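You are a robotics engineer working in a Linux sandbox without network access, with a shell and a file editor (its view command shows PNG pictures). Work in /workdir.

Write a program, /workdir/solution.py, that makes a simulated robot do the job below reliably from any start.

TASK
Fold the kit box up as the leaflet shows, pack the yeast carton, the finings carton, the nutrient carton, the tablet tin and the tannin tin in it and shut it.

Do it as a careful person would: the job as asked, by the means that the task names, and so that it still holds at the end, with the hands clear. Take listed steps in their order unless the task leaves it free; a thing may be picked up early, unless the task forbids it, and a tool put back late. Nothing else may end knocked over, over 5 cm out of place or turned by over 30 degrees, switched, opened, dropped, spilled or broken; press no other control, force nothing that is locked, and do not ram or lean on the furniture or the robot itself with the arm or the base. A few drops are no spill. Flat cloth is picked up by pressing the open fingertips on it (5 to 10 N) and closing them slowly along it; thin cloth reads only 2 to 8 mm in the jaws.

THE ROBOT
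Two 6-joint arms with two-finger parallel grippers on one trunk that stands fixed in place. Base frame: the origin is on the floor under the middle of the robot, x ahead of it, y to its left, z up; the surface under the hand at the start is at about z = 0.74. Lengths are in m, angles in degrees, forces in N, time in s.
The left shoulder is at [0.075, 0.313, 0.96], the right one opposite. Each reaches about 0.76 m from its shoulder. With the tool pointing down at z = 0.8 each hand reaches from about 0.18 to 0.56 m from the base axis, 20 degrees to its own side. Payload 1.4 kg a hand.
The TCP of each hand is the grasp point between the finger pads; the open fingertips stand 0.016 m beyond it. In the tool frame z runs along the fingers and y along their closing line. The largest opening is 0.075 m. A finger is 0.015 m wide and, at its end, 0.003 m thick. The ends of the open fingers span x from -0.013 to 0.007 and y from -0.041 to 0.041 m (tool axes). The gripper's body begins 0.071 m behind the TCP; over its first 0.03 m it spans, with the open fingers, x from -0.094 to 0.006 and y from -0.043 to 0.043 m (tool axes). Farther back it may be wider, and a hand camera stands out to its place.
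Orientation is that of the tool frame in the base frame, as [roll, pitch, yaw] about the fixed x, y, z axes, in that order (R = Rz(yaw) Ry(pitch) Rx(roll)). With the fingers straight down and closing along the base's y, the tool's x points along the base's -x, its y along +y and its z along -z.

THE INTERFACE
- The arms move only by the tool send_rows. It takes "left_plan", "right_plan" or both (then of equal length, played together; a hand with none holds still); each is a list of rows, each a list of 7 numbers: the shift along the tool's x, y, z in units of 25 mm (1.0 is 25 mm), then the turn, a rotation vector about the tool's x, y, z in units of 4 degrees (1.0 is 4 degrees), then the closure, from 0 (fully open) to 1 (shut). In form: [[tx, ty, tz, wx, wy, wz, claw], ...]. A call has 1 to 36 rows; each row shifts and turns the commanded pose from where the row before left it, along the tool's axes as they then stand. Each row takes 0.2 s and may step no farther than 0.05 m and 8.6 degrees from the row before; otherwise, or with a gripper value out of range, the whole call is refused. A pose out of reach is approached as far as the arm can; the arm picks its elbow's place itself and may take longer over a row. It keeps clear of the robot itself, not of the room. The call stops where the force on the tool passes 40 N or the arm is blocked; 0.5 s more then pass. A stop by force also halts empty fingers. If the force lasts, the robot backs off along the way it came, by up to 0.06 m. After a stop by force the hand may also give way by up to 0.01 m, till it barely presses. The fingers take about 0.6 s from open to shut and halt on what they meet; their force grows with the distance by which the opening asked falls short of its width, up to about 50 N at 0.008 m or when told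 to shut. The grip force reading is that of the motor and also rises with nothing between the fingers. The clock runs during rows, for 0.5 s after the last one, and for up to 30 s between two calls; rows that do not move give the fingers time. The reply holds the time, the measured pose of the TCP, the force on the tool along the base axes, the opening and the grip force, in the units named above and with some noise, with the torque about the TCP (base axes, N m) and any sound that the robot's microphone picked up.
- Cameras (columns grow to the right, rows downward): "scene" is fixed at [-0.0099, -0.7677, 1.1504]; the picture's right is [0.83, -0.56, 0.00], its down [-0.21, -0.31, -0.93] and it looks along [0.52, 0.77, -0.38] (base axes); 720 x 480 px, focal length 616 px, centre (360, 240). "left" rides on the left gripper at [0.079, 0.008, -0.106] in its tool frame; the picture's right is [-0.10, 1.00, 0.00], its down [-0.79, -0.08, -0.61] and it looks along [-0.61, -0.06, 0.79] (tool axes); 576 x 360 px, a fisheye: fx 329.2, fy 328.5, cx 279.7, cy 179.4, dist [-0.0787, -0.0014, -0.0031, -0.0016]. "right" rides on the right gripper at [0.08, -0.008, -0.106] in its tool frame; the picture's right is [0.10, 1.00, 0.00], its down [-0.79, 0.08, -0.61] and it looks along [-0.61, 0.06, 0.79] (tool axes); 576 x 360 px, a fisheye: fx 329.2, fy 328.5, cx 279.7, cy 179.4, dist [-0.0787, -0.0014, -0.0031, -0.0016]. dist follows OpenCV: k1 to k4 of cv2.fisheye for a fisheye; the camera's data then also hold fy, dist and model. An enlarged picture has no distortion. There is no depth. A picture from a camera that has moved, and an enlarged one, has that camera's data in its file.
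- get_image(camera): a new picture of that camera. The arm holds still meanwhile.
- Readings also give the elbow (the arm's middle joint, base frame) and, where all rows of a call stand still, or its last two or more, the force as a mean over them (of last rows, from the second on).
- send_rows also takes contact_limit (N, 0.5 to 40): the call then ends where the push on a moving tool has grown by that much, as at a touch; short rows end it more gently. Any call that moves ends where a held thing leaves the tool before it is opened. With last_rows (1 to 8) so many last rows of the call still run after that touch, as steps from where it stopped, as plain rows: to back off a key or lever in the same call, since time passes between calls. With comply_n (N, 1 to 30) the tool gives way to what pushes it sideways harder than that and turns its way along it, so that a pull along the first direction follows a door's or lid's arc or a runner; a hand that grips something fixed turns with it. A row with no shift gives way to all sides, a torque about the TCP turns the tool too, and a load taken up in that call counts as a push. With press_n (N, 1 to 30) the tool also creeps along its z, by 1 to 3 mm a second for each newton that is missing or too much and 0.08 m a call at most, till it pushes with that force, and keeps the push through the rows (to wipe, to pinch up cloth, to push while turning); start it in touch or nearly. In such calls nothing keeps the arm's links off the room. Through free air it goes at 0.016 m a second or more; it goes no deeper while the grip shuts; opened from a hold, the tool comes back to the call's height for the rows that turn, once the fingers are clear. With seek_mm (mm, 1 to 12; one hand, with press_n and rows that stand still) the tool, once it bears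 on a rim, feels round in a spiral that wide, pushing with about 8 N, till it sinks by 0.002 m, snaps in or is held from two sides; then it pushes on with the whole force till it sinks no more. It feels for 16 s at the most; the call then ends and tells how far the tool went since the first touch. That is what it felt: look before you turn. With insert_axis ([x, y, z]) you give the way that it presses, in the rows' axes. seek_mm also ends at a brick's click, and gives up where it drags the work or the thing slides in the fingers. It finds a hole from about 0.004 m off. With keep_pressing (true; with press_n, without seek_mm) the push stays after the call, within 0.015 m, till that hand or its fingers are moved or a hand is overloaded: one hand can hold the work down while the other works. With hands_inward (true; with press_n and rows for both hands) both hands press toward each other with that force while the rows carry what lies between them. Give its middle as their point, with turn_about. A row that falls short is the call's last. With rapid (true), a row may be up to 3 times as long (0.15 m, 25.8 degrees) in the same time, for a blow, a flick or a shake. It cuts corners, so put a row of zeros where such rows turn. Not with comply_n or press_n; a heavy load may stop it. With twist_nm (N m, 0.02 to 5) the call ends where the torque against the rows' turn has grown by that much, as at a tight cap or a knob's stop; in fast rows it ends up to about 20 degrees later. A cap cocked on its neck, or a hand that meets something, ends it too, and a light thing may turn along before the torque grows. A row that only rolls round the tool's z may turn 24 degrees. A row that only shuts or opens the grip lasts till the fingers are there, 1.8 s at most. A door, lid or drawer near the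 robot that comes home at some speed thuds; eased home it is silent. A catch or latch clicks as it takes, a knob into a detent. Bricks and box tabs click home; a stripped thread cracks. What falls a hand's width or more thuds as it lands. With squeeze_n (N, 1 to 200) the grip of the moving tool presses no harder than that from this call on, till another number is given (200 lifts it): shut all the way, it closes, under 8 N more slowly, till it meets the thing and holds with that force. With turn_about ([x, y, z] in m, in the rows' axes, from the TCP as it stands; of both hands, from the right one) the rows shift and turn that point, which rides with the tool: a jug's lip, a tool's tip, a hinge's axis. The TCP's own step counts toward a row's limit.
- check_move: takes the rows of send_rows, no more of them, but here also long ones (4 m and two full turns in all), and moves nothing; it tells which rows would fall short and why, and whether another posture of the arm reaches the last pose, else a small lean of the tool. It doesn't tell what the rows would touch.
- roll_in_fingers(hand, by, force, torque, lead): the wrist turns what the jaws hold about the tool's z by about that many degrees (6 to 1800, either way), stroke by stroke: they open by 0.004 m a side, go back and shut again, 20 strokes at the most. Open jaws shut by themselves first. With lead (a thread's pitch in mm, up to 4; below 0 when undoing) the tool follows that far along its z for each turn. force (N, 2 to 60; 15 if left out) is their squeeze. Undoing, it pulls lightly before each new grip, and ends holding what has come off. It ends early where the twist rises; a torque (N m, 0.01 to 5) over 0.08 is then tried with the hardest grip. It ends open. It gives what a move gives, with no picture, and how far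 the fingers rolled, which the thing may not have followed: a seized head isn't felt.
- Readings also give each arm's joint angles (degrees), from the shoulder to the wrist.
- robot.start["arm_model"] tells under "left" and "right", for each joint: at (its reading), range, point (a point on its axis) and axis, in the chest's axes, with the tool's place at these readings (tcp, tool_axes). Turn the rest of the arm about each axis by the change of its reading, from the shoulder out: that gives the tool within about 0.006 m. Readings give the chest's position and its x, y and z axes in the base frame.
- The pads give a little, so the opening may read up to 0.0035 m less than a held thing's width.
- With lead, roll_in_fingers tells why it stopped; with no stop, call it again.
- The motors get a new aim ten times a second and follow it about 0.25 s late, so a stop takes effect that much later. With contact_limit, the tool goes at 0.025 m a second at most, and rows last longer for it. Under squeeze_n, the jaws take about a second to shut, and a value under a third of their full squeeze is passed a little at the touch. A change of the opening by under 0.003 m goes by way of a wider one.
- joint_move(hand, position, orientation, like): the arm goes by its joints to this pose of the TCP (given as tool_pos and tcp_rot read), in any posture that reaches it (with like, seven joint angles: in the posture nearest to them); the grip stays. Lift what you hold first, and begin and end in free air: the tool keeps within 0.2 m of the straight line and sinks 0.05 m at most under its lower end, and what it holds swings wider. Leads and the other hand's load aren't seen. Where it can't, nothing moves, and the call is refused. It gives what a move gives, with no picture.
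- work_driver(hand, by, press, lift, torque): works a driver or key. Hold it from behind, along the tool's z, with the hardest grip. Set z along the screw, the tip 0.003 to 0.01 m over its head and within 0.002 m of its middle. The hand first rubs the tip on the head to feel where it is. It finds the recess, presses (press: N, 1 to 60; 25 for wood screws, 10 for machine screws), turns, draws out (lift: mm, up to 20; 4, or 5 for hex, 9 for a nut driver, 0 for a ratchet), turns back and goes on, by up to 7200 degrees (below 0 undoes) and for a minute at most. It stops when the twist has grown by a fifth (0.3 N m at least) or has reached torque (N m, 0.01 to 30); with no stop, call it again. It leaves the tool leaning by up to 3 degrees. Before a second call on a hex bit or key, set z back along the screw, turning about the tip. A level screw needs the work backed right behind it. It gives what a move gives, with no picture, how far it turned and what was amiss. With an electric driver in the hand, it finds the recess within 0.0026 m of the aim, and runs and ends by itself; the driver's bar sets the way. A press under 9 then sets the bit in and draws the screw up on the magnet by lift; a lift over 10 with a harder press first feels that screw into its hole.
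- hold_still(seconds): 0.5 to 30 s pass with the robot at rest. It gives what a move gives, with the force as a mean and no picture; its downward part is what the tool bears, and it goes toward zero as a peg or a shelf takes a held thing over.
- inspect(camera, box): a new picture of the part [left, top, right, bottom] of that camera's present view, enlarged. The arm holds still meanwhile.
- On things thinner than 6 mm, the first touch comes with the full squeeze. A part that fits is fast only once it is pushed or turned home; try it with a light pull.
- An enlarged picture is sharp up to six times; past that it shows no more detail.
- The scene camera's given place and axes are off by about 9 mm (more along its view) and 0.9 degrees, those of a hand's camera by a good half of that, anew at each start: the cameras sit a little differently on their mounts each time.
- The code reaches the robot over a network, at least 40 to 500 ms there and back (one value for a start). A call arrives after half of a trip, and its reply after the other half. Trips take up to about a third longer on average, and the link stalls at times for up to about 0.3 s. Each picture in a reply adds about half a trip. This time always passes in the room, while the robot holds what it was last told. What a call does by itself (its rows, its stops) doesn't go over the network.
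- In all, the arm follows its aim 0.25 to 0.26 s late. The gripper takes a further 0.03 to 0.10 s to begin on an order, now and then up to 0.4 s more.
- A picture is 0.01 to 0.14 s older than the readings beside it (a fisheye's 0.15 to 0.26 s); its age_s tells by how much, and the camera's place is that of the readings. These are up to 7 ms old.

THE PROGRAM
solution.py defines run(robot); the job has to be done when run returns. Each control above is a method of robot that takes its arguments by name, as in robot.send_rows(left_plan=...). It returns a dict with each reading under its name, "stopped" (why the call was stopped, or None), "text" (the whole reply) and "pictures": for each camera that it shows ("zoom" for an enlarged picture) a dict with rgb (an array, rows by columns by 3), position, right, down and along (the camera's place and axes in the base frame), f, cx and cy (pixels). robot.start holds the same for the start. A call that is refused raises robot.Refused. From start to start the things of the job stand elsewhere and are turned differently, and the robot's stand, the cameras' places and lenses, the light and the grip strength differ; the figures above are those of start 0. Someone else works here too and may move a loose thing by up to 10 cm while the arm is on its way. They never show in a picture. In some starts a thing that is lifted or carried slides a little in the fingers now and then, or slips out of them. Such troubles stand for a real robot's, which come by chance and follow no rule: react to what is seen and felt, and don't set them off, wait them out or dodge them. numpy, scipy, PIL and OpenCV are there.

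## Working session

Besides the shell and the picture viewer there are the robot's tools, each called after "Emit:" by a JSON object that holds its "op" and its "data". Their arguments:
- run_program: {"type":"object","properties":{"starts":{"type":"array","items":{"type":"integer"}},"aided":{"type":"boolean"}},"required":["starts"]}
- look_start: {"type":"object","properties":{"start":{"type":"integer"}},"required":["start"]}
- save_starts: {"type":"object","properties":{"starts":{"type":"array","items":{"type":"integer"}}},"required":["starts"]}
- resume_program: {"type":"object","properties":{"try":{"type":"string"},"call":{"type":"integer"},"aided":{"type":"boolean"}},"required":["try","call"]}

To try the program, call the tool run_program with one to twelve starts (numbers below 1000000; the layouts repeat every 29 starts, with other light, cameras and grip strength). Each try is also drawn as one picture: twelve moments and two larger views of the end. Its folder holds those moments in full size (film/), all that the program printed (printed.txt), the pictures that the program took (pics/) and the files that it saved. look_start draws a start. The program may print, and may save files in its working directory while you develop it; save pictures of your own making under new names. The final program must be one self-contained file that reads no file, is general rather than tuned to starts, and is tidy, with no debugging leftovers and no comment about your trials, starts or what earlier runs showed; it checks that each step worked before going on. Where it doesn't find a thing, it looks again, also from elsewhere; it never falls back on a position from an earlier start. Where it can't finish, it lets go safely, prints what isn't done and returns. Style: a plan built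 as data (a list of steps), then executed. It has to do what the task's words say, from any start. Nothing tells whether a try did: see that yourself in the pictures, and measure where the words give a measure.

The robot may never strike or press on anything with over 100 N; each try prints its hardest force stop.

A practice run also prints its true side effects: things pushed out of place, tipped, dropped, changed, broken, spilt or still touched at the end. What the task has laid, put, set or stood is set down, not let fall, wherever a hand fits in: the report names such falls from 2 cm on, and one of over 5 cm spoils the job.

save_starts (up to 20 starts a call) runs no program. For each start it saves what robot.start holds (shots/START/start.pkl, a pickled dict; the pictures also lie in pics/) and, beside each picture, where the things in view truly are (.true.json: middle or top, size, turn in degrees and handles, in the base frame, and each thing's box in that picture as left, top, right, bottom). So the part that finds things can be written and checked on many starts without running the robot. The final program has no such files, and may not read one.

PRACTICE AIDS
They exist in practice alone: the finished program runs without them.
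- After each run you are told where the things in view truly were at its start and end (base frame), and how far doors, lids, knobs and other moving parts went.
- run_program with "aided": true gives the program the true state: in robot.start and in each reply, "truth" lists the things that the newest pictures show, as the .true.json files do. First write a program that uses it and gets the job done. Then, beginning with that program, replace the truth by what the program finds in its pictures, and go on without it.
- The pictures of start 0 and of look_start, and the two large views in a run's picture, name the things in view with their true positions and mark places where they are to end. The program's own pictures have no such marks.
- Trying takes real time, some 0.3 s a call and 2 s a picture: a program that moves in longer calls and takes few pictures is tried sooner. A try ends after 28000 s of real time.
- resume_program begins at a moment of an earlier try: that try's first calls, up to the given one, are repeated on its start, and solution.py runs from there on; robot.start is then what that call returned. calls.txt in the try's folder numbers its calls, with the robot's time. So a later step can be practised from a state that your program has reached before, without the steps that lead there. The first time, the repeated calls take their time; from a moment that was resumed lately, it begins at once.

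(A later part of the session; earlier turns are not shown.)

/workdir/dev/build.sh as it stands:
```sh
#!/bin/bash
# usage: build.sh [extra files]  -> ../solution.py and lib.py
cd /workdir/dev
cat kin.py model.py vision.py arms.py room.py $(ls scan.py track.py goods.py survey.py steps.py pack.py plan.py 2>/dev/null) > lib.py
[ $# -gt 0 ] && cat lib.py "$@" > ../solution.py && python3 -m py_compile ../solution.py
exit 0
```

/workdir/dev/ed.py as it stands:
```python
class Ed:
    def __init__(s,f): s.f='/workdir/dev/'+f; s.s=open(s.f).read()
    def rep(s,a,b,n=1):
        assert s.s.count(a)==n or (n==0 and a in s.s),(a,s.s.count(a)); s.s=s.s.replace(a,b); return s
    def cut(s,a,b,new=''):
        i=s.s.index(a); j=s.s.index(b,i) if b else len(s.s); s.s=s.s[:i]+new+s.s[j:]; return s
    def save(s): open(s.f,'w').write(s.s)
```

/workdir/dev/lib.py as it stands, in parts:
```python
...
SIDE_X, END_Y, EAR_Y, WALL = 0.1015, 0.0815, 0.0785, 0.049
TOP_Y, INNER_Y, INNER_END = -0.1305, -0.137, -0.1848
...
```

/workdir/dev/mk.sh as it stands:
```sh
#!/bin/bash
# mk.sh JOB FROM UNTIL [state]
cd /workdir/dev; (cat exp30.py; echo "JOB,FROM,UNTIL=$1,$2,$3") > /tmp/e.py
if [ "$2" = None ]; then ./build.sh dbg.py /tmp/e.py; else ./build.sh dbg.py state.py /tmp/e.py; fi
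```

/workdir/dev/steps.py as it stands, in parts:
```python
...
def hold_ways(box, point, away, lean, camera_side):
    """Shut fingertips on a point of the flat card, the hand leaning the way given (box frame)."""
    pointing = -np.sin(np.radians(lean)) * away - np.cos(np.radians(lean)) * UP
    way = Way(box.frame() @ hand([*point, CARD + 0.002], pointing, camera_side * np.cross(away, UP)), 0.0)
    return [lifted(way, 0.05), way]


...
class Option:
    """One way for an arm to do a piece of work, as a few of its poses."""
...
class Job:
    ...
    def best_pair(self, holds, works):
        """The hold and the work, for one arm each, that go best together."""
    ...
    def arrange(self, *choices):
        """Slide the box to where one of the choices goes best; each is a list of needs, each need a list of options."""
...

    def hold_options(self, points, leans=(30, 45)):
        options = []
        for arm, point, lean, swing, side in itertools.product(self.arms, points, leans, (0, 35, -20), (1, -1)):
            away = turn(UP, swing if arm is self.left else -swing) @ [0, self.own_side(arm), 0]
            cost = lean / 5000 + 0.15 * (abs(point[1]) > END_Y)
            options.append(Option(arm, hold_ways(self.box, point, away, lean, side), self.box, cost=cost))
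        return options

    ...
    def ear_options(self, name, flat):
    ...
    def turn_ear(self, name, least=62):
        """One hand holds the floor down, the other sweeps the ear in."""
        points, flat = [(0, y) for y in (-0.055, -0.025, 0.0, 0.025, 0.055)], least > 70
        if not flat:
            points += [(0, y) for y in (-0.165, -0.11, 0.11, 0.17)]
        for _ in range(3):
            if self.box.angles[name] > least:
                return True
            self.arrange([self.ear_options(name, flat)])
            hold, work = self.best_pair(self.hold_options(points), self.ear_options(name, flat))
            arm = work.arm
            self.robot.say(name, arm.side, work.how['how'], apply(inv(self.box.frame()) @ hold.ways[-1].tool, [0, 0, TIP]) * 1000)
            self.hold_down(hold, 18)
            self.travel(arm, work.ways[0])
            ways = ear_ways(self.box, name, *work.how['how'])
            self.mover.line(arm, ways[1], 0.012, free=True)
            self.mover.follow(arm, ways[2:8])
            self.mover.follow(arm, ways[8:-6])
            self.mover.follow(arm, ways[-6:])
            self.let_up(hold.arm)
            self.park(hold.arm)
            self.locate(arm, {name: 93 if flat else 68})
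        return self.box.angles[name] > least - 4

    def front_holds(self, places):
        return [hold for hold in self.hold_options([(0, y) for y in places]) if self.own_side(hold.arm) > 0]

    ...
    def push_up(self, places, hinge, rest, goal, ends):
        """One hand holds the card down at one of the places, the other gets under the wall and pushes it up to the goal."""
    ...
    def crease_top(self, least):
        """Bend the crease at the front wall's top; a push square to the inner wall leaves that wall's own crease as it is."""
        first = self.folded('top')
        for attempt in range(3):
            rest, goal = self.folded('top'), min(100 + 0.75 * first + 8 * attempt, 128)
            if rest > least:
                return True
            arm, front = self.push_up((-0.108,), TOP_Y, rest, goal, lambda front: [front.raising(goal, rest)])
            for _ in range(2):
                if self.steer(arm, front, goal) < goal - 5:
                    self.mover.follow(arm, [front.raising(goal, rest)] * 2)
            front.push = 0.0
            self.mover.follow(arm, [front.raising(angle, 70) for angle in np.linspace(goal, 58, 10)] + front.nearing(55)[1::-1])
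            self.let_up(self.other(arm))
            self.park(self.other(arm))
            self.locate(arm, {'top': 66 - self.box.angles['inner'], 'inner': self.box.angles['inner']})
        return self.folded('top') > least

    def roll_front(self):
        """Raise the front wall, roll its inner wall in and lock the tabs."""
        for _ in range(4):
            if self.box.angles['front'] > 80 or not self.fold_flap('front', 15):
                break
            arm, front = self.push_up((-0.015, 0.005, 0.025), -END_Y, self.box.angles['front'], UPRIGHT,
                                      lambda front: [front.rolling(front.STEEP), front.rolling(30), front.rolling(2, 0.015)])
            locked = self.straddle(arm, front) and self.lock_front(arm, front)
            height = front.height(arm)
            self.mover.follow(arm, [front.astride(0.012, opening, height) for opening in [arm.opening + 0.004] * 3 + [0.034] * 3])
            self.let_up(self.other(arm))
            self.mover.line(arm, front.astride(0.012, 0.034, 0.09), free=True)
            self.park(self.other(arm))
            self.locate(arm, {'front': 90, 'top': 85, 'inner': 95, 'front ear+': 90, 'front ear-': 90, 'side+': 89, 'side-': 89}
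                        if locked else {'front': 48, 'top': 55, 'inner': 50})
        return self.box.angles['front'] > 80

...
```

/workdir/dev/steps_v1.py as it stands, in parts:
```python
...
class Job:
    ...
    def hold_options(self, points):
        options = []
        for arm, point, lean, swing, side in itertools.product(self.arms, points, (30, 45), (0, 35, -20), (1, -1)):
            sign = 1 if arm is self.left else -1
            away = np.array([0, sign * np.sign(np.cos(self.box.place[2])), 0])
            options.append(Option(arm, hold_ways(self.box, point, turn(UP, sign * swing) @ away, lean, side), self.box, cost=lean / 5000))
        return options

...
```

```bash
cd /workdir/dev; cat arms.py vision.py
```

```text
# ---------------------------------------------------------------- arms
TIP = 0.016            # the fingertips' ends lie this far beyond the TCP
FULL_OPENING = 0.075
MOST_LEAD = 0.115      # an aim farther than this from the hand counts as a blocked arm
FLEX = np.radians([0.02, 0.055, 0.03, 0.25, 0.2, 0.0])      # what the joints give, unseen by the motors, for each N m
LINK_MASS = (0.0, 1.2, 0.9, 0.45, 0.4, 0.8)


def read_pose(reply, side):
    rotation = Rotation.from_euler('xyz', reply[side + '_tcp_rot'], degrees=True).as_matrix()
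    return pose(rotation, reply[side + '_tool_pos'])


def read_camera(picture):
    axes = np.array([picture['right'], picture['down'], picture['along']], float).T
    return pose(Rotation.from_matrix(axes).as_matrix(), picture['position'])


def hand(tip, along, camera_side):
    """Tool pose with the fingertips' middle at tip, fingers pointing along, camera toward camera_side."""
    z = unit(along)
    x = unit(np.asarray(camera_side, float) - z * np.dot(camera_side, z))
    return pose(np.array([x, np.cross(z, x), z]).T, np.asarray(tip, float) - TIP * z)


class Way:
    """One row's goal: true tool pose, opening, and the force (base axes) to bear with at a point of the tool."""

    def __init__(self, tool, opening, force=(0, 0, 0), at=(0, 0, TIP)):
        self.tool, self.opening, self.force, self.at = tool, opening, np.array(force, float), np.array(at, float)


class Arm:
    """One arm with its errors: motor readings, joint friction and the camera's seat."""

    def __init__(self, side, start):
        self.side = side
        self.chain = Chain(start['arm_model'][side], pose(np.array(start['chest axes']).T, start['chest position']))
        self.read = self.chain.zero.copy()
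        self.aim = self.read.copy()
        self.lean = np.zeros(6)          # the way each joint last moved
        self.friction = np.radians([[0.4, 1.25, 0.75, 1.1, 1.0, 0.75], [0.45, 1.3, 1.4, 1.0, 0.85, 0.85]])
        self.softness = 1 / np.array([80.0, 80.0, 80.0, 10.0, 10.0, 10.0])
        self.bearing = np.zeros(6)       # how far the aim lies beyond the goal, to bear on something
        self.errors = np.zeros(24)       # joint offsets, sag, play, camera shift, camera turn
        self.seat = inv(read_pose(start, side)) @ read_camera(start['pictures'][side])
        self.lens = {key: value for key, value in start['pictures'][side].items() if key != 'rgb'}
        self.card = None                 # the card's log colour in the hand's camera
        self.take(start)
        self.goal = self.read.copy()
        self.asked = self.opening

    def take(self, reply):
        if self.side + '_tool_pos' not in reply:
            return
        seed = np.radians(reply[self.side + '_joint angles'])[self.chain.used]
        self.read = self.chain.solve(read_pose(reply, self.side), seed, -0.1)[0]
        self.opening, self.grip = reply[self.side + '_opening'], reply[self.side + '_finger_force']
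        self.force = np.array(reply.get(self.side + '_mean force', reply[self.side + '_ft_force']))

    def gravity(self, q):
        tool, points, axes = self.chain.frames(q)
        centres = [points[1], (points[1] + points[2]) / 2, (points[2] + points[3]) / 2, points[4], points[5],
                   apply(tool, [-0.04, 0, -0.09])]
        levers = np.array(centres)[None] - points[:, None]
        moments = np.cross(levers, [0, 0, -9.81]) * (np.triu(np.ones((6, 6))) * LINK_MASS)[..., None]
        return np.einsum('jk,jk->j', axes, moments.sum(1))

    def state(self):
        return self.read.copy(), self.gravity(self.read) - (0, 6.5, 4.8, 0, 0, 0), self.lean.copy()

    @staticmethod
    def correction(state, errors):
        _, load, lean = state
        return errors[:6] + errors[6:12] * load + errors[12:18] * lean

    def mount(self, errors=None):
        errors = self.errors if errors is None else errors
        return pose(self.seat[:3, :3] @ rot(errors[21:24]), self.seat[:3, 3] + errors[18:21])

    def joints(self, state=None, errors=None):
        if state is None:
            return self.joints(self.state()) - self.flex()
        return state[0] + self.correction(state, self.errors if errors is None else errors)

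    def flex(self):
        return FLEX * (self.aim - self.read - self.drag()) / self.softness

    def tool(self, state=None, errors=None):
        return self.chain.forward(self.joints(state, errors))

    def camera(self, state=None, errors=None):
        return self.tool(state, errors) @ self.mount(errors)

    def goal_joints(self):
        return self.joints((self.goal, *self.state()[1:]))

    def solve(self, tool, seed=None, margin=0.03):
        """True joint angles for a true tool pose, and how far they miss it."""
        offset = self.errors[:6]
        chain = self.chain
        low, high = chain.low, chain.high
        chain.low, chain.high = low + offset, high + offset
        out = chain.solve(tool, self.joints() if seed is None else seed, margin)
        chain.low, chain.high = low, high
        return out

    def drag(self):
        return np.where(self.lean > 0, self.friction[0], self.friction[1]) * self.lean

    def aims(self, ways):
        """Motor aims that take the true tool along the ways, friction and contact force allowed for."""
        q, out = self.goal_joints(), []
        for way in ways:
            q, _ = self.solve(way.tool, q)
            load = self.gravity(q) - (0, 6.5, 4.8, 0, 0, 0)
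            step = q - self.correction((q, load, self.lean), self.errors) - self.goal
            self.lean = np.clip(self.lean + step / np.radians(0.12), -1, 1)
            self.goal = q - self.correction((q, load, self.lean), self.errors)
            tool, jac = self.chain.jacobian(q)
            torque = jac.T @ np.r_[way.force, np.cross(tool[:3, :3] @ way.at, way.force)]
            self.bearing = (self.softness + FLEX) * torque
            self.bearing *= min(1.0, MOST_LEAD / (np.linalg.norm(jac[:3] @ (self.bearing + self.drag())) + 1e-9))
            out.append((self.goal + self.drag() + self.bearing, way.opening))
        return out

    def rebase(self, way):
        """Take this way as the present goal; the joints rest, so their friction is as it was."""
        lean = self.lean
        self.aims([way])
        self.lean = lean

    def row(self, aim, opening):
        step = inv(self.chain.forward(self.aim)) @ self.chain.forward(aim)
        self.aim, self.asked = aim, opening
        closure = float(np.clip(1 - opening / FULL_OPENING, 0, 1))
        return [*map(float, step[:3, 3] / 0.025), *map(float, np.degrees(rotvec(step[:3, :3])) / 4), closure]

    def learn_friction(self, moved):
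        """After a move in free air: how far each joint that moved stayed behind its aim."""
        for j in np.flatnonzero((np.abs(moved) > np.radians(0.3)) & (moved * self.lean > 0) & (np.abs(self.lean) > 0.99)):
            lag = np.clip((self.aim[j] - self.read[j]) * self.lean[j], 0, np.radians(2.6))
            self.friction[int(self.lean[j] < 0), j] += 0.7 * (lag - self.friction[int(self.lean[j] < 0), j])


def between(a, b, step=0.02, angle=5.0):
    """Ways from a (left out) to b."""
    distance, turned = gap(a.tool, b.tool)
    count = max(1, int(np.ceil(max(distance / step, turned / angle, abs(a.opening - b.opening) / 0.02))))
    shift = pose(position=(0, 0, TIP))
    return [Way(blend(a.tool @ shift, b.tool @ shift, s) @ inv(shift), a.opening + (b.opening - a.opening) * s,
                a.force + (b.force - a.force) * s, a.at + (b.at - a.at) * s)
            for s in np.arange(1, count + 1) / count]


class Mover:
    """Sends rows to the robot and keeps the arms' state."""

    def __init__(self, robot):
        self.robot = robot
        self.arms = {side: Arm(side, robot.start) for side in ('left', 'right')}
        self.clicks = 0

    @staticmethod
    def short_steps(steps):
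        """Split steps, each {arm: (motor aim, opening)}, so that no row is too long."""
        out, last, waiting = [], {arm: arm.aim for arm in steps[0]}, steps[::-1]
        while waiting:
            step = waiting.pop()
            gaps = [gap(arm.chain.forward(last[arm]), arm.chain.forward(aim)) for arm, (aim, _) in step.items()]
            parts = int(np.ceil(np.max(np.array(gaps) / (0.044, 7.8))))
            if parts > 1:
                waiting += [{arm: (last[arm] + (aim - last[arm]) * share, opening) for arm, (aim, opening) in step.items()}
                            for share in np.arange(parts, 0, -1) / parts]
            else:
                out.append(step)
                last = {arm: aim for arm, (aim, _) in step.items()}
        return out

    def send(self, aims, **options):
        """aims: {arm: [(motor aim, opening)]}.  Returns why the robot stopped, or None.

        Card that yields to the jaws is reported as a lost hold, so the rows go on after such a stop.
        """
        count = max(len(v) for v in aims.values())
        steps = self.short_steps([{arm: v[min(k, len(v) - 1)] for arm, v in aims.items()} for k in range(count)])
        idle = {arm: (arm.aim, arm.asked) for arm in self.arms.values() if arm not in aims}
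        lapses = 0
        while steps:
            reply = self.robot.send_rows(**{arm.side + '_plan': [arm.row(*step[arm]) for step in steps[:36]] for arm in steps[0]}, **options)
            self.clicks += sum(line.count('click') for line in reply['text'].split('\n') if line.startswith('heard'))
            for arm in self.arms.values():
                arm.take(reply)
            trouble = reply['stopped'] or ('out of reach' if 'out of reach' in reply['text'] else None)
            if not trouble:
                steps = steps[36:]
            elif 'left the tool' in trouble and lapses < 4:
                row, lapses = int(re.search(r'row (\d+)', trouble + ' row 1').group(1)), lapses + 1
                for arm in self.arms.values():
                    arm.aim = arm.read.copy()
                steps = self.short_steps([{**idle, **step} for step in steps[row - 1:] + steps[-1:]])
            else:
                for arm in self.arms.values() if 'now the measured one' in trouble else aims:
                    self.reseat(arm, reply)
                return trouble
        return None

    def reseat(self, arm, reply):
        """After a move was cut short, make the arm's present pose its aim again."""
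        side = arm.side
        arm.aim, arm.goal = arm.read.copy(), arm.read.copy()
        arm.lean, arm.bearing = np.zeros((2, 6))
        if 'commanded pose is now the measured one' in (reply['stopped'] or ''):
            return
        try:
            arm.take(self.robot.joint_move(hand=side, position=reply[side + '_tool_pos'],
                                           orientation=reply[side + '_tcp_rot'], like=reply[side + '_joint angles']))
        except self.robot.Refused as refusal:
            print('refused', refusal)

    def follow(self, arm, ways, rest=1, free=False, **options):
        before, aims = arm.read.copy(), arm.aims(ways)
        stopped = self.send({arm: aims + aims[-1:] * rest}, **options)
        if free and not stopped:
            arm.learn_friction(arm.read - before)
        return stopped

    def here(self, arm):
        return Way(arm.chain.forward(arm.goal_joints()), arm.asked)

    def line(self, arm, way, step=0.02, angle=5.0, **options):
        return self.follow(arm, between(self.here(arm), way, step, angle), **options)

    def swing(self, arm, q, opening):
        """Free move by the joints to true joint angles q."""
        start = arm.goal_joints()
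        distance, turned = gap(arm.chain.forward(start), arm.chain.forward(q))
        count = int(max(np.abs(q - start).max() / np.radians(6), distance / 0.03, turned / 7)) + 1
        shares = np.r_[np.arange(1, count) / count, 1 - 0.35 / count, 1.0]
        return self.follow(arm, [Way(arm.chain.forward(start + (q - start) * s), opening) for s in shares], free=True)

    def trim(self, arm, within=0.001, rounds=2):
        """Nudge the joints that rest off their goal, till the fingertips are where they were sent."""
        for _ in range(rounds):
            miss, before = arm.goal - arm.read, arm.read.copy()
            _, jac = arm.chain.jacobian(arm.read)
            if np.linalg.norm(jac[:3] @ miss) < within and np.abs(miss).max() < np.radians(0.7):
                return
            off = np.abs(miss) * np.maximum(np.linalg.norm(jac[:3], axis=0), 0.08) > within / 2
            onward = off & (miss * arm.lean > 0) & (np.abs(arm.lean) > 0.99)
            arm.lean = np.where(off, np.sign(miss), arm.lean)
            aim = np.where(onward, arm.aim + miss, np.where(off, arm.goal + 0.9 * arm.drag(), arm.aim))
            self.send({arm: [(aim, arm.asked)] * 2})
            arm.learn_friction((arm.read - before) * off * 3)


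# ---------------------------------------------------------------- pictures
def project(picture, points):
    """Pixels of points given in the camera's frame."""
    x, y, z = points[..., 0], points[..., 1], points[..., 2]
    if picture.get('dist') is not None:
        radius = np.hypot(x, y) + 1e-12
        angle = np.arctan2(radius, z)
        k, square = picture['dist'], angle * angle
        scale = angle * (1 + square * (k[0] + square * (k[1] + square * (k[2] + square * k[3])))) / radius
        scale = np.where(angle > 1.2, 1e4, scale)
    else:
        scale = 1 / np.maximum(z, 1e-5)
    return np.stack([picture['cx'] + picture['f'] * x * scale,
                     picture['cy'] + picture.get('fy', picture['f']) * y * scale], -1)


def rays(picture, pixels):
    """Unit rays, in the camera's frame, through pixels."""
    pixels = np.asarray(pixels, float)
    x = (pixels[..., 0] - picture['cx']) / picture['f']
    y = (pixels[..., 1] - picture['cy']) / picture.get('fy', picture['f'])
    radius = np.hypot(x, y) + 1e-12
    if picture.get('dist') is not None:
        grid, k = np.linspace(0, 1.35, 400), picture['dist']
        angle = np.interp(radius, grid * np.polyval([k[3], k[2], k[1], k[0], 1], grid ** 2), grid)
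    else:
        angle = np.arctan(radius)
    return np.stack([x / radius * np.sin(angle), y / radius * np.sin(angle), np.cos(angle)], -1)


def sample(image, pixels):
    flat = np.clip(pixels.reshape(-1, pixels.shape[-2], 2) - 0.5, -1e4, 1e4).astype(np.float32)
    out = cv2.remap(image, flat[..., 0], flat[..., 1], cv2.INTER_LINEAR)
    return out.reshape(pixels.shape[:-1] + image.shape[2:])


def channels(picture):
    """Per pixel: log brightness, redness (card is redder than the table), and whether it may be card or table."""
    logs = np.log(cv2.GaussianBlur(picture['rgb'].astype(np.float32), (0, 0), 0.6) + 2)
    light, warmth = logs.mean(2), logs[..., 0] - logs[..., 2]
    redness = logs[..., 0] + 0.45 * logs[..., 2] - 1.45 * logs[..., 1]
    bright = light > np.percentile(light, 60)
    other = (light < np.percentile(light, 80) - 0.5) & (warmth < np.median(warmth[bright]) - 0.2)
    other |= light < np.percentile(light, 80) - 1.7
    other = cv2.morphologyEx(other.astype(np.uint8), cv2.MORPH_OPEN, np.ones((7, 7), np.uint8))
    other = cv2.dilate(other, np.ones((7, 7), np.uint8))
    return np.dstack([light, redness, 1 - other.astype(np.float32)])


def make_edges():
    """Short pieces of the cut edges and creases: panel, middle, direction, outward normal, length, is a crease."""
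    pieces = []
    for name, (parent, _, _, outline) in PANELS.items():
        for a, b in zip(np.array(outline), np.array(outline[1:] + outline[:1])):
            length = np.linalg.norm(b - a)
            if length < 0.018:
                continue
            along = (b - a) / length
            outward = np.array([-along[1], along[0]])
            count = max(1, round(length / 0.026))
            for k in range(count):
                middle = a + along * length * (k + 0.5) / count
                beyond = [other for other in PANELS if other != name and cv2.pointPolygonTest(
                    np.float32(PANELS[other][3]), tuple(middle + 0.0007 * outward), False) > 0]
                if not beyond or beyond[0] == parent:
                    pieces.append((name, [*middle, CARD / 2], [*along, 0], [*outward, 0], length / count, bool(beyond)))
    return [np.array(column) for column in zip(*pieces)]


EDGE_PANEL, EDGE_MIDDLE, EDGE_ALONG, EDGE_OUT, EDGE_LENGTH, EDGE_CREASE = make_edges()
STEP = 0.0005


def flat_profiles(picture, image, camera, reach):
    """How much each edge piece of the flat blank shows at offsets up to reach; camera in the box frame."""
    slit = ~EDGE_CREASE & (np.abs(np.abs(EDGE_MIDDLE[:, 0]) - 0.103) < 0.0025) & (np.abs(EDGE_MIDDLE[:, 1]) < 0.135)
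    use = np.flatnonzero(~slit & ~np.isin(EDGE_PANEL, ('top', 'inner')) | ~EDGE_CREASE & (EDGE_PANEL == 'inner'))
    middle, along, outward, folds = EDGE_MIDDLE[use].copy(), EDGE_ALONG[use], EDGE_OUT[use], EDGE_CREASE[use]
    toward = camera[:3, 3] - middle
    facing = ~folds & ((toward * outward).sum(1) / toward[:, 2] * CARD > 0.0008)
    middle[~facing, 2] = CARD
    offsets = np.arange(-reach - 0.004, reach + 0.0041, STEP)
    points = (middle[:, None, None] + offsets[None, None, :, None] * outward[:, None, None]
              + (np.linspace(-0.45, 0.45, 16)[None, :] * EDGE_LENGTH[use, None])[..., None, None] * along[:, None, None])
    values = sample(image, project(picture, apply(inv(camera), points)))
    light, redness = values[..., 0].mean(1), values[..., 1].mean(1)
    clear = minimum_filter1d(values[..., 2].min(1), 15, axis=1) > 0.99
    rim = -gaussian_filter1d(redness, 2.0, order=1) * 250
    fold = gaussian_filter1d(320 * light - 400 * redness, 2.5, order=2)
    cut = gaussian_filter1d(light, 2.0, order=2) * 67
    answer = np.where(folds[:, None], fold, np.where(facing[:, None], cut, rim)) * clear
    return middle, along, outward, offsets, answer


def peaks(offsets, answer, reach, least=0.3):
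    """The best offset of each profile and its weight (0 where there is none)."""
    best = np.argmax(answer * (1 - 0.5 * (offsets / (reach + 0.001)) ** 2) * (np.abs(offsets) <= reach), 1)
    best = np.clip(best, 1, len(offsets) - 2)
    before, top, after = (answer[np.arange(len(best)), best + k] for k in (-1, 0, 1))
    good = (top > least) & (top >= before) & (top >= after) & (before != 0) & (after != 0)
    bend = np.minimum(before - 2 * top + after, -1e-9)
    return offsets[best] + STEP * np.clip(0.5 * (before - after) / bend, -1, 1), np.minimum(top, 1.0) * good


def edge_misses(seen, camera):
    """Distance (m) of each ray from the edge that it was matched with."""
    middle, along, ray, _ = seen
    across = np.cross(along, ray @ camera[:3, :3].T)
    return ((middle - camera[:3, 3]) * across).sum(1) / np.linalg.norm(across, axis=1)


def nudged(frame, change):
    return pose(rot(change[3:]) @ frame[:3, :3], frame[:3, 3] + change[:3])


def match_flat(picture, camera, reach):
    """Fit the camera (box frame) to the flat blank.  Returns it and the edge pieces that agree."""
    image = channels(picture)
    middle, _, outward, offsets, answer = flat_profiles(picture, image, camera, reach + 0.012)
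    shown = np.flatnonzero(answer.any(1))
    if len(shown) < 12:
        return camera, None
    answer = gaussian_filter1d(np.clip(answer, 0, 1), 3)
    centre = middle[shown].mean(0)
    lever = middle - centre
    grid = np.arange(-reach, reach + 1e-6, 0.002)
    shifts = np.stack(np.meshgrid(grid, grid), -1).reshape(-1, 2)
    best = (-1.0, None, None)
    for yaw, scale in itertools.product(np.linspace(-3, 3, 9) * reach, np.array([-1.2, 0, 1.2]) * reach):
        moved = (yaw * np.cross(lever, outward)[:, 2] + scale * (lever * outward).sum(1))[shown, None]
        index = np.clip(np.round((moved + outward[shown, :2] @ shifts.T - offsets[0]) / STEP), 0, len(offsets) - 1)
        score = answer[shown[:, None], index.astype(int)].sum(0)
        if score.max() > best[0]:
            best = (score.max(), shifts[score.argmax()], yaw)
    camera = inv(pose(position=[*best[1], 0]) @ about(centre, UP, np.degrees(best[2]))) @ camera
    for span in (0.010, 0.007, 0.005, 0.003, 0.003):
        middle, along, outward, offsets, answer = flat_profiles(picture, image, camera, span)
        offset, weight = peaks(offsets, answer, span)
        ray = apply(inv(camera), middle + offset[:, None] * outward)
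        seen = [part[weight > 0] for part in (middle, along, ray, weight)]
        if len(seen[0]) < 12:
            return camera, None
        fit = least_squares(lambda x: np.r_[seen[3] * edge_misses(seen, nudged(camera, x)) * 1000, x[:3] / 0.03, x[3:] / 0.1],
                            np.zeros(6), loss='cauchy', f_scale=span * 200, x_scale=[1, 1, 1, 4, 4, 4])
        camera = nudged(camera, fit.x)
    agree = np.abs(edge_misses(seen, camera)) < 0.0015
    return camera, [part[agree] for part in seen]


def table_grid(step):
    return np.stack(np.meshgrid(np.arange(0.0, 0.9, step), np.arange(-0.8, 0.7, step), indexing='ij'), -1)


def blank_candidates(views, table, count=4):
    """Likely places (x, y, yaw) of the flat blank; views are (picture, camera pose)."""
    step = 0.006
    grid = table_grid(step)
    points = np.dstack([grid, np.full(grid.shape[:2], table + CARD)])
    total = np.zeros(grid.shape[:2], np.float32)
    for picture, camera in views:
        values = sample(cv2.GaussianBlur(channels(picture), (0, 0), 1.2), project(picture, apply(inv(camera), points)))
        clear = (values[..., 2] > 0.99).astype(np.float32)
        if clear.sum() < 500:
            continue
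        redness = values[..., 1] - np.median(values[..., 1][clear > 0])
        clear *= np.abs(redness) < 0.09
        around = cv2.GaussianBlur(redness * clear, (0, 0), 9) / (cv2.GaussianBlur(clear, (0, 0), 9) + 1e-6)
        total += np.clip(redness - around, -0.02, 0.02) * clear
    found = []
    for yaw in np.radians(np.arange(0, 360, 4)):
        shape = np.zeros((141, 141), np.uint8)
        for _, _, _, outline in PANELS.values():
            corners = np.array(outline) @ rot([0, 0, yaw])[:2, :2].T / step + 70
            cv2.fillPoly(shape, [np.int32(np.round(corners[:, ::-1] * 8))], 1, shift=3)
        shape = shape.astype(np.float32)
        score = cv2.filter2D(total, -1, cv2.GaussianBlur(shape, (0, 0), 1) - cv2.GaussianBlur(shape, (0, 0), 7),
                             borderType=cv2.BORDER_CONSTANT)
        at = np.unravel_index(score.argmax(), score.shape)
        found.append((score.max(), np.array([*grid[at], yaw])))
    chosen = []
    for _, place in sorted(found, key=lambda f: -f[0]):
        if all(np.cos(place[2] - other[2]) < 0.96 or np.linalg.norm(place[:2] - other[:2]) > 0.05 for other in chosen):
            chosen.append(place)
    return chosen[:count]


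def fingertip_rays(picture, mount, opening):
    """Rays to the two fingertips' corners in an enlarged hand picture, or None if they do not stand out."""
    grey = cv2.GaussianBlur(picture['rgb'].astype(np.float32).mean(2), (0, 0), 0.8)
    found = []
    for expected in project(picture, apply(inv(mount), fingertip_corners(opening))):
        span = int(picture['f'] * 0.13)
        left, top = max(0, int(expected[0]) - span), max(0, int(expected[1]) - span)
        window = grey[top:top + 2 * span, left:left + 2 * span]
        dark, light = np.percentile(window, 4), np.median(window[:span // 2])
        if light < 1.6 * dark + 8:
            return None
        _, labels, stats, _ = cv2.connectedComponentsWithStats(cv2.morphologyEx(
            (window < 0.55 * dark + 0.45 * light).astype(np.uint8), cv2.MORPH_OPEN, np.ones((3, 3), np.uint8)))
        rows, columns = np.nonzero(labels == 1 + np.argmax(stats[1:, 4]))
        end = rows <= rows.min() + picture['f'] * 0.011
        if rows.min() < 2 or np.ptp(columns[end]) > picture['f'] * 0.04:
            return None
        found.append([left + columns[end].mean() + 0.5, top + rows.min()])
    return rays(picture, found)


def fingertip_corners(opening):
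    return np.array([[0.006, s * (opening / 2 + 0.002), 0.0155] for s in (-1, 1)])
```

```bash
cd /workdir/dev; python3 - <<'E'
from ed import Ed
e=Ed('steps.py')
e.rep("""            cost = lean / 5000 + 0.15 * (abs(point[1]) > END_Y)
            options.append(Option(arm, hold_ways(self.box, point, away, lean, side), self.box, cost=cost))
""","""            options.append(Option(arm, hold_ways(self.box, point, away, lean, side), self.box, cost=lean / 5000 + cost))
""")
e.rep("def hold_options(self, points, leans=(30, 45)):","def hold_options(self, points, cost=0.0):")
e.rep("itertools.product(self.arms, points, leans, (0, 35, -20), (1, -1))","itertools.product(self.arms, points, (30, 45), (0, 35, -20), (1, -1))")
e.cut("        points, flat = [(0, y) for y in (-0.055","            arm = work.arm\n","""        flat = least > 70

        def holds():
            return (self.hold_options([(0, y) for y in (-0.055, -0.025, 0.0, 0.025, 0.055)])
                    + self.hold_options([(0, y) for y in (-0.165, -0.11, 0.11, 0.17) if not flat], 0.15))
        for _ in range(3):
            if self.box.angles[name] > least:
                return True
            self.arrange(*[[[hold for hold in holds() if hold.arm is not arm and hold.cost < 0.1], works]
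                           for arm in self.arms for works in [[work for work in self.ear_options(name, flat) if work.arm is arm]]])
            hold, work = self.best_pair(holds(), self.ear_options(name, flat))
""")
e.rep("self.hold_options([(0, y) for y in places]) if","self.hold_options(places) if")
e.rep("self.push_up((-0.108,), TOP_Y","self.push_up([(x, -0.108) for x in (0.0, 0.02, -0.02)], TOP_Y")
e.rep("self.push_up((-0.015, 0.005, 0.025), -END_Y","self.push_up([(0, y) for y in (-0.015, 0.005, 0.025)], -END_Y")
e.save()
E
cat mock.py /tmp/fake.py
(cat exp30.py; echo "JOB,FROM,UNTIL=Aided,0,14") > /tmp/e.py; ./ck.sh runs/072_start6 cal; ./build.sh dbg.py state.py /tmp/e.py /tmp/fake.py; time python3 mock.py runs/072_start6 57 | tail -5; grep '^#' /tmp/mock/trace.txt | grep -v "goal\|{" | cut -c1-140
```

```text
"""dry run of ../solution.py against a kinematic mock: mock.py runs/xxx call"""
import sys,pickle,os,runpy,copy,numpy as np
from scipy.spatial.transform import Rotation as R
items=pickle.load(open(f'/workdir/{sys.argv[1]}/log.pkl','rb'))
idx=int(sys.argv[2]) if len(sys.argv)>2 else len(items)-1
st={}
first=int(open(f'/workdir/{sys.argv[1]}/trace.txt').read().replace('#','\n#').split('\n')[0].split()[0] if 0 else [l for l in open(f'/workdir/{sys.argv[1]}/trace.txt') if l[0]!='#'][0].split()[0]) if os.path.exists(f'/workdir/{sys.argv[1]}/trace.txt') else 1
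idx-=first-1
for it in items[:idx+1]: st.update({k:v for k,v in it[2].items() if k!='pictures'})
pics=copy.deepcopy(items[0][2]['pictures'])
for c,p in pics.items(): p['rgb']=np.full((480,720,3) if c=='scene' else (360,576,3),100,np.uint8)
class Mock:
    class Refused(Exception): pass
    start={**st,'pictures':pics}; n=0
    def send_rows(s,left_plan=None,right_plan=None,**kw):
        for side,plan in (('left',left_plan),('right',right_plan)):
            if not plan: continue
            assert len(plan)<=36
            p=np.array(st[side+'_tool_pos'],float); r=R.from_euler('xyz',st[side+'_tcp_rot'],degrees=True)
            for row in plan:
                assert np.linalg.norm(row[:3])<=2 and np.linalg.norm(row[3:6])*4<=8.6,row
                p=p+r.apply(np.array(row[:3])*.025); r=r*R.from_rotvec(np.array(row[3:6])*4,degrees=True)
            st[side+'_tool_pos']=list(p); st[side+'_tcp_rot']=list(r.as_euler('xyz',degrees=True)); st[side+'_opening']=.075*(1-plan[-1][6])
        s.n+=1
        return {**st,'stopped':None,'text':'','pictures':{}}
    def get_image(s,camera): return {**st,'stopped':None,'text':'','pictures':{camera:pics[camera]}}
    def inspect(s,camera,box): return {**st,'stopped':None,'text':'','pictures':{'zoom':pics[camera]}}
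    def hold_still(s,**k): return {**st,'stopped':None,'text':'','pictures':{}}
    joint_move=hold_still
os.makedirs('/tmp/mock',exist_ok=True); os.chdir('/tmp/mock'); os.system('rm -f trace.txt')
m=Mock(); runpy.run_path('/workdir/solution.py')['run'](m); print('mock calls',m.n)
def _loc(self,arm,expected={}):
    self.box.angles.update(expected); self.overview(arm,list(expected),[self.overview(arm,list(expected),[])[1]])
    for k,v in expected.items():
        if k in FLAPS: self.box.angles[k]=v+5
Aided.locate=_loc
def _find(self,name):
    self.look(self.job.left,self.tray.frame[:3,3],.27)
    if name not in self.goods: self.goods[name]=Good(name,self.tray.frame@pose(position=[0,.04,.003]),GOODS[name][0],0)
    return self.goods[name]
Packer.find=_find
_fg=find_good
def find_good(name,p,c,card,f): return None
resume at call 57
0:176 1:192 2:223 3:240 4:257 5:273 6:295 7:459 8:475 9:505 10:567 11:625 12:660 13:712
real 42 cpu 43 clock 99.0
mock calls 584
# STEP 0 fold both side walls up 86
# arrange [0.15] [0.14] [60. 60.  0.] 0.00
# side- (right, 0.025, -1) 49 [0.14]
# side- (right, 0.025, -1) 49 [0.14]
# side- (right, 0.025, -1) 42 [0.09]
# arrange [-0.1] [0.13] [ 40. -30.   0.] 0.00
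# side+ (right, 0.0, -1) 49 [0.13]
# side+ (right, 0.0, -1) 49 [0.13]
# side+ (right, 0.0, 1) 42 [0.1]
# STEP 1 turn an ear in front ear+ 62
# pair 0.03 0.14 0.02
# front ear+ left (False, 1, (0, 55), np.float64(-20.0)) [-0. 55.  5.]
# STEP 2 turn an ear in front ear- 62
# arrange [0.03] [0.14] [-40.   0.   0.] 10.00
# pair 0.00 -0.01 0.14
# front ear- right (False, 1, (0, 90), np.float64(20.0)) [  -0. -165.    5.]
# STEP 3 turn an ear in back ear- 62
# pair 0.15 0.14 0.14
# back ear- right (False, 1, (0, 90), np.float64(20.0)) [ -0. -25.   5.]
# STEP 4 turn an ear in back ear+ 62
# pair 0.12 0.14 0.11
# back ear+ right (False, -1, (0, 55), np.float64(20.0)) [  0. -55.   5.]
# STEP 5 lift the inner wall off the table top 14
# top (right, 0.018, 1) 30 [0.14]
# STEP 6 crease the front walls top 58
# pair 0.01 0.01 0.03
# STEP 7 roll the front wall over and lock its tabs
# front (right, 0.018, 1) 49 [0.14]
# arrange [-0.09] [0.09] [-40.  30.   0.] 10.00
# pair 0.10 0.09 0.11
# arrange [0.09] [0.14] [20. 60.  0.] -10.00
# pair 0.16 0.14 0.15
# pair 0.16 0.14 0.15
# pair 0.16 0.14 0.15
# STEP 8 press a back ear home back ear- 82
# arrange [0.07] [0.07] [0. 0. 0.] 0.00
# pair 0.08 0.07 0.11
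# back ear- right (True, 1, (45, 45), np.float64(0.0)) [ 0. 25.  5.]
# STEP 9 press a back ear home back ear+ 82
# arrange [-0.06] [0.07] [20.  0.  0.] 0.00
# pair 0.02 0.01 0.11
# back ear+ right (True, -1, (150, 150), np.float64(20.0)) [ -0. -25.   5.]
# STEP 10 fold a lids wing in wing+ 88
# arrange [-0.03] [0.13] [-20.   0.   0.] 10.00
# wing+ (right, 0.205, -1) 49 [0.13]
# arrange [0.13] [0.13] [0. 0. 0.] 0.00
# wing+ (right, 0.205, -1) 49 [0.13]
# arrange [0.1] [0.1] [0. 0. 0.] 0.00
# wing+ (right, 0.222, -1) 42 [0.1]
# STEP 11 fold a lids wing in wing- 88
# arrange [-0.08] [0.15] [0. 0. 0.] -10.00
# wing- (right, 0.222, 1) 49 [0.15]
# wing- (right, 0.222, 1) 49 [0.15]
# wing- (right, 0.222, 1) 42 [0.1]
# STEP 12 fold the tuck flap in flap 50
# flap (right, 0.03, 1) 49 [0.14]
# flap (right, 0.03, 1) 49 [0.14]
# STEP 13 raise the back wall and the lid
# arrange [-0.02] [0.07] [80. 30.  0.] -20.00
# push [0.08] 0.00 90 0
# push [0.15] 0.00 90 0
real	0m43.036s
user	0m42.259s
sys	0m0.882s
```

```bash
cd /workdir/dev; ./mk.sh Aided None None; tail -2 ../solution.py
```

```text
        print(*out); print('real',round(time.time()-robot.t0),'cpu',round(time.process_time()),'clock',robot.last.get('clock')); robot.save()
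JOB,FROM,UNTIL=Aided,None,None
```

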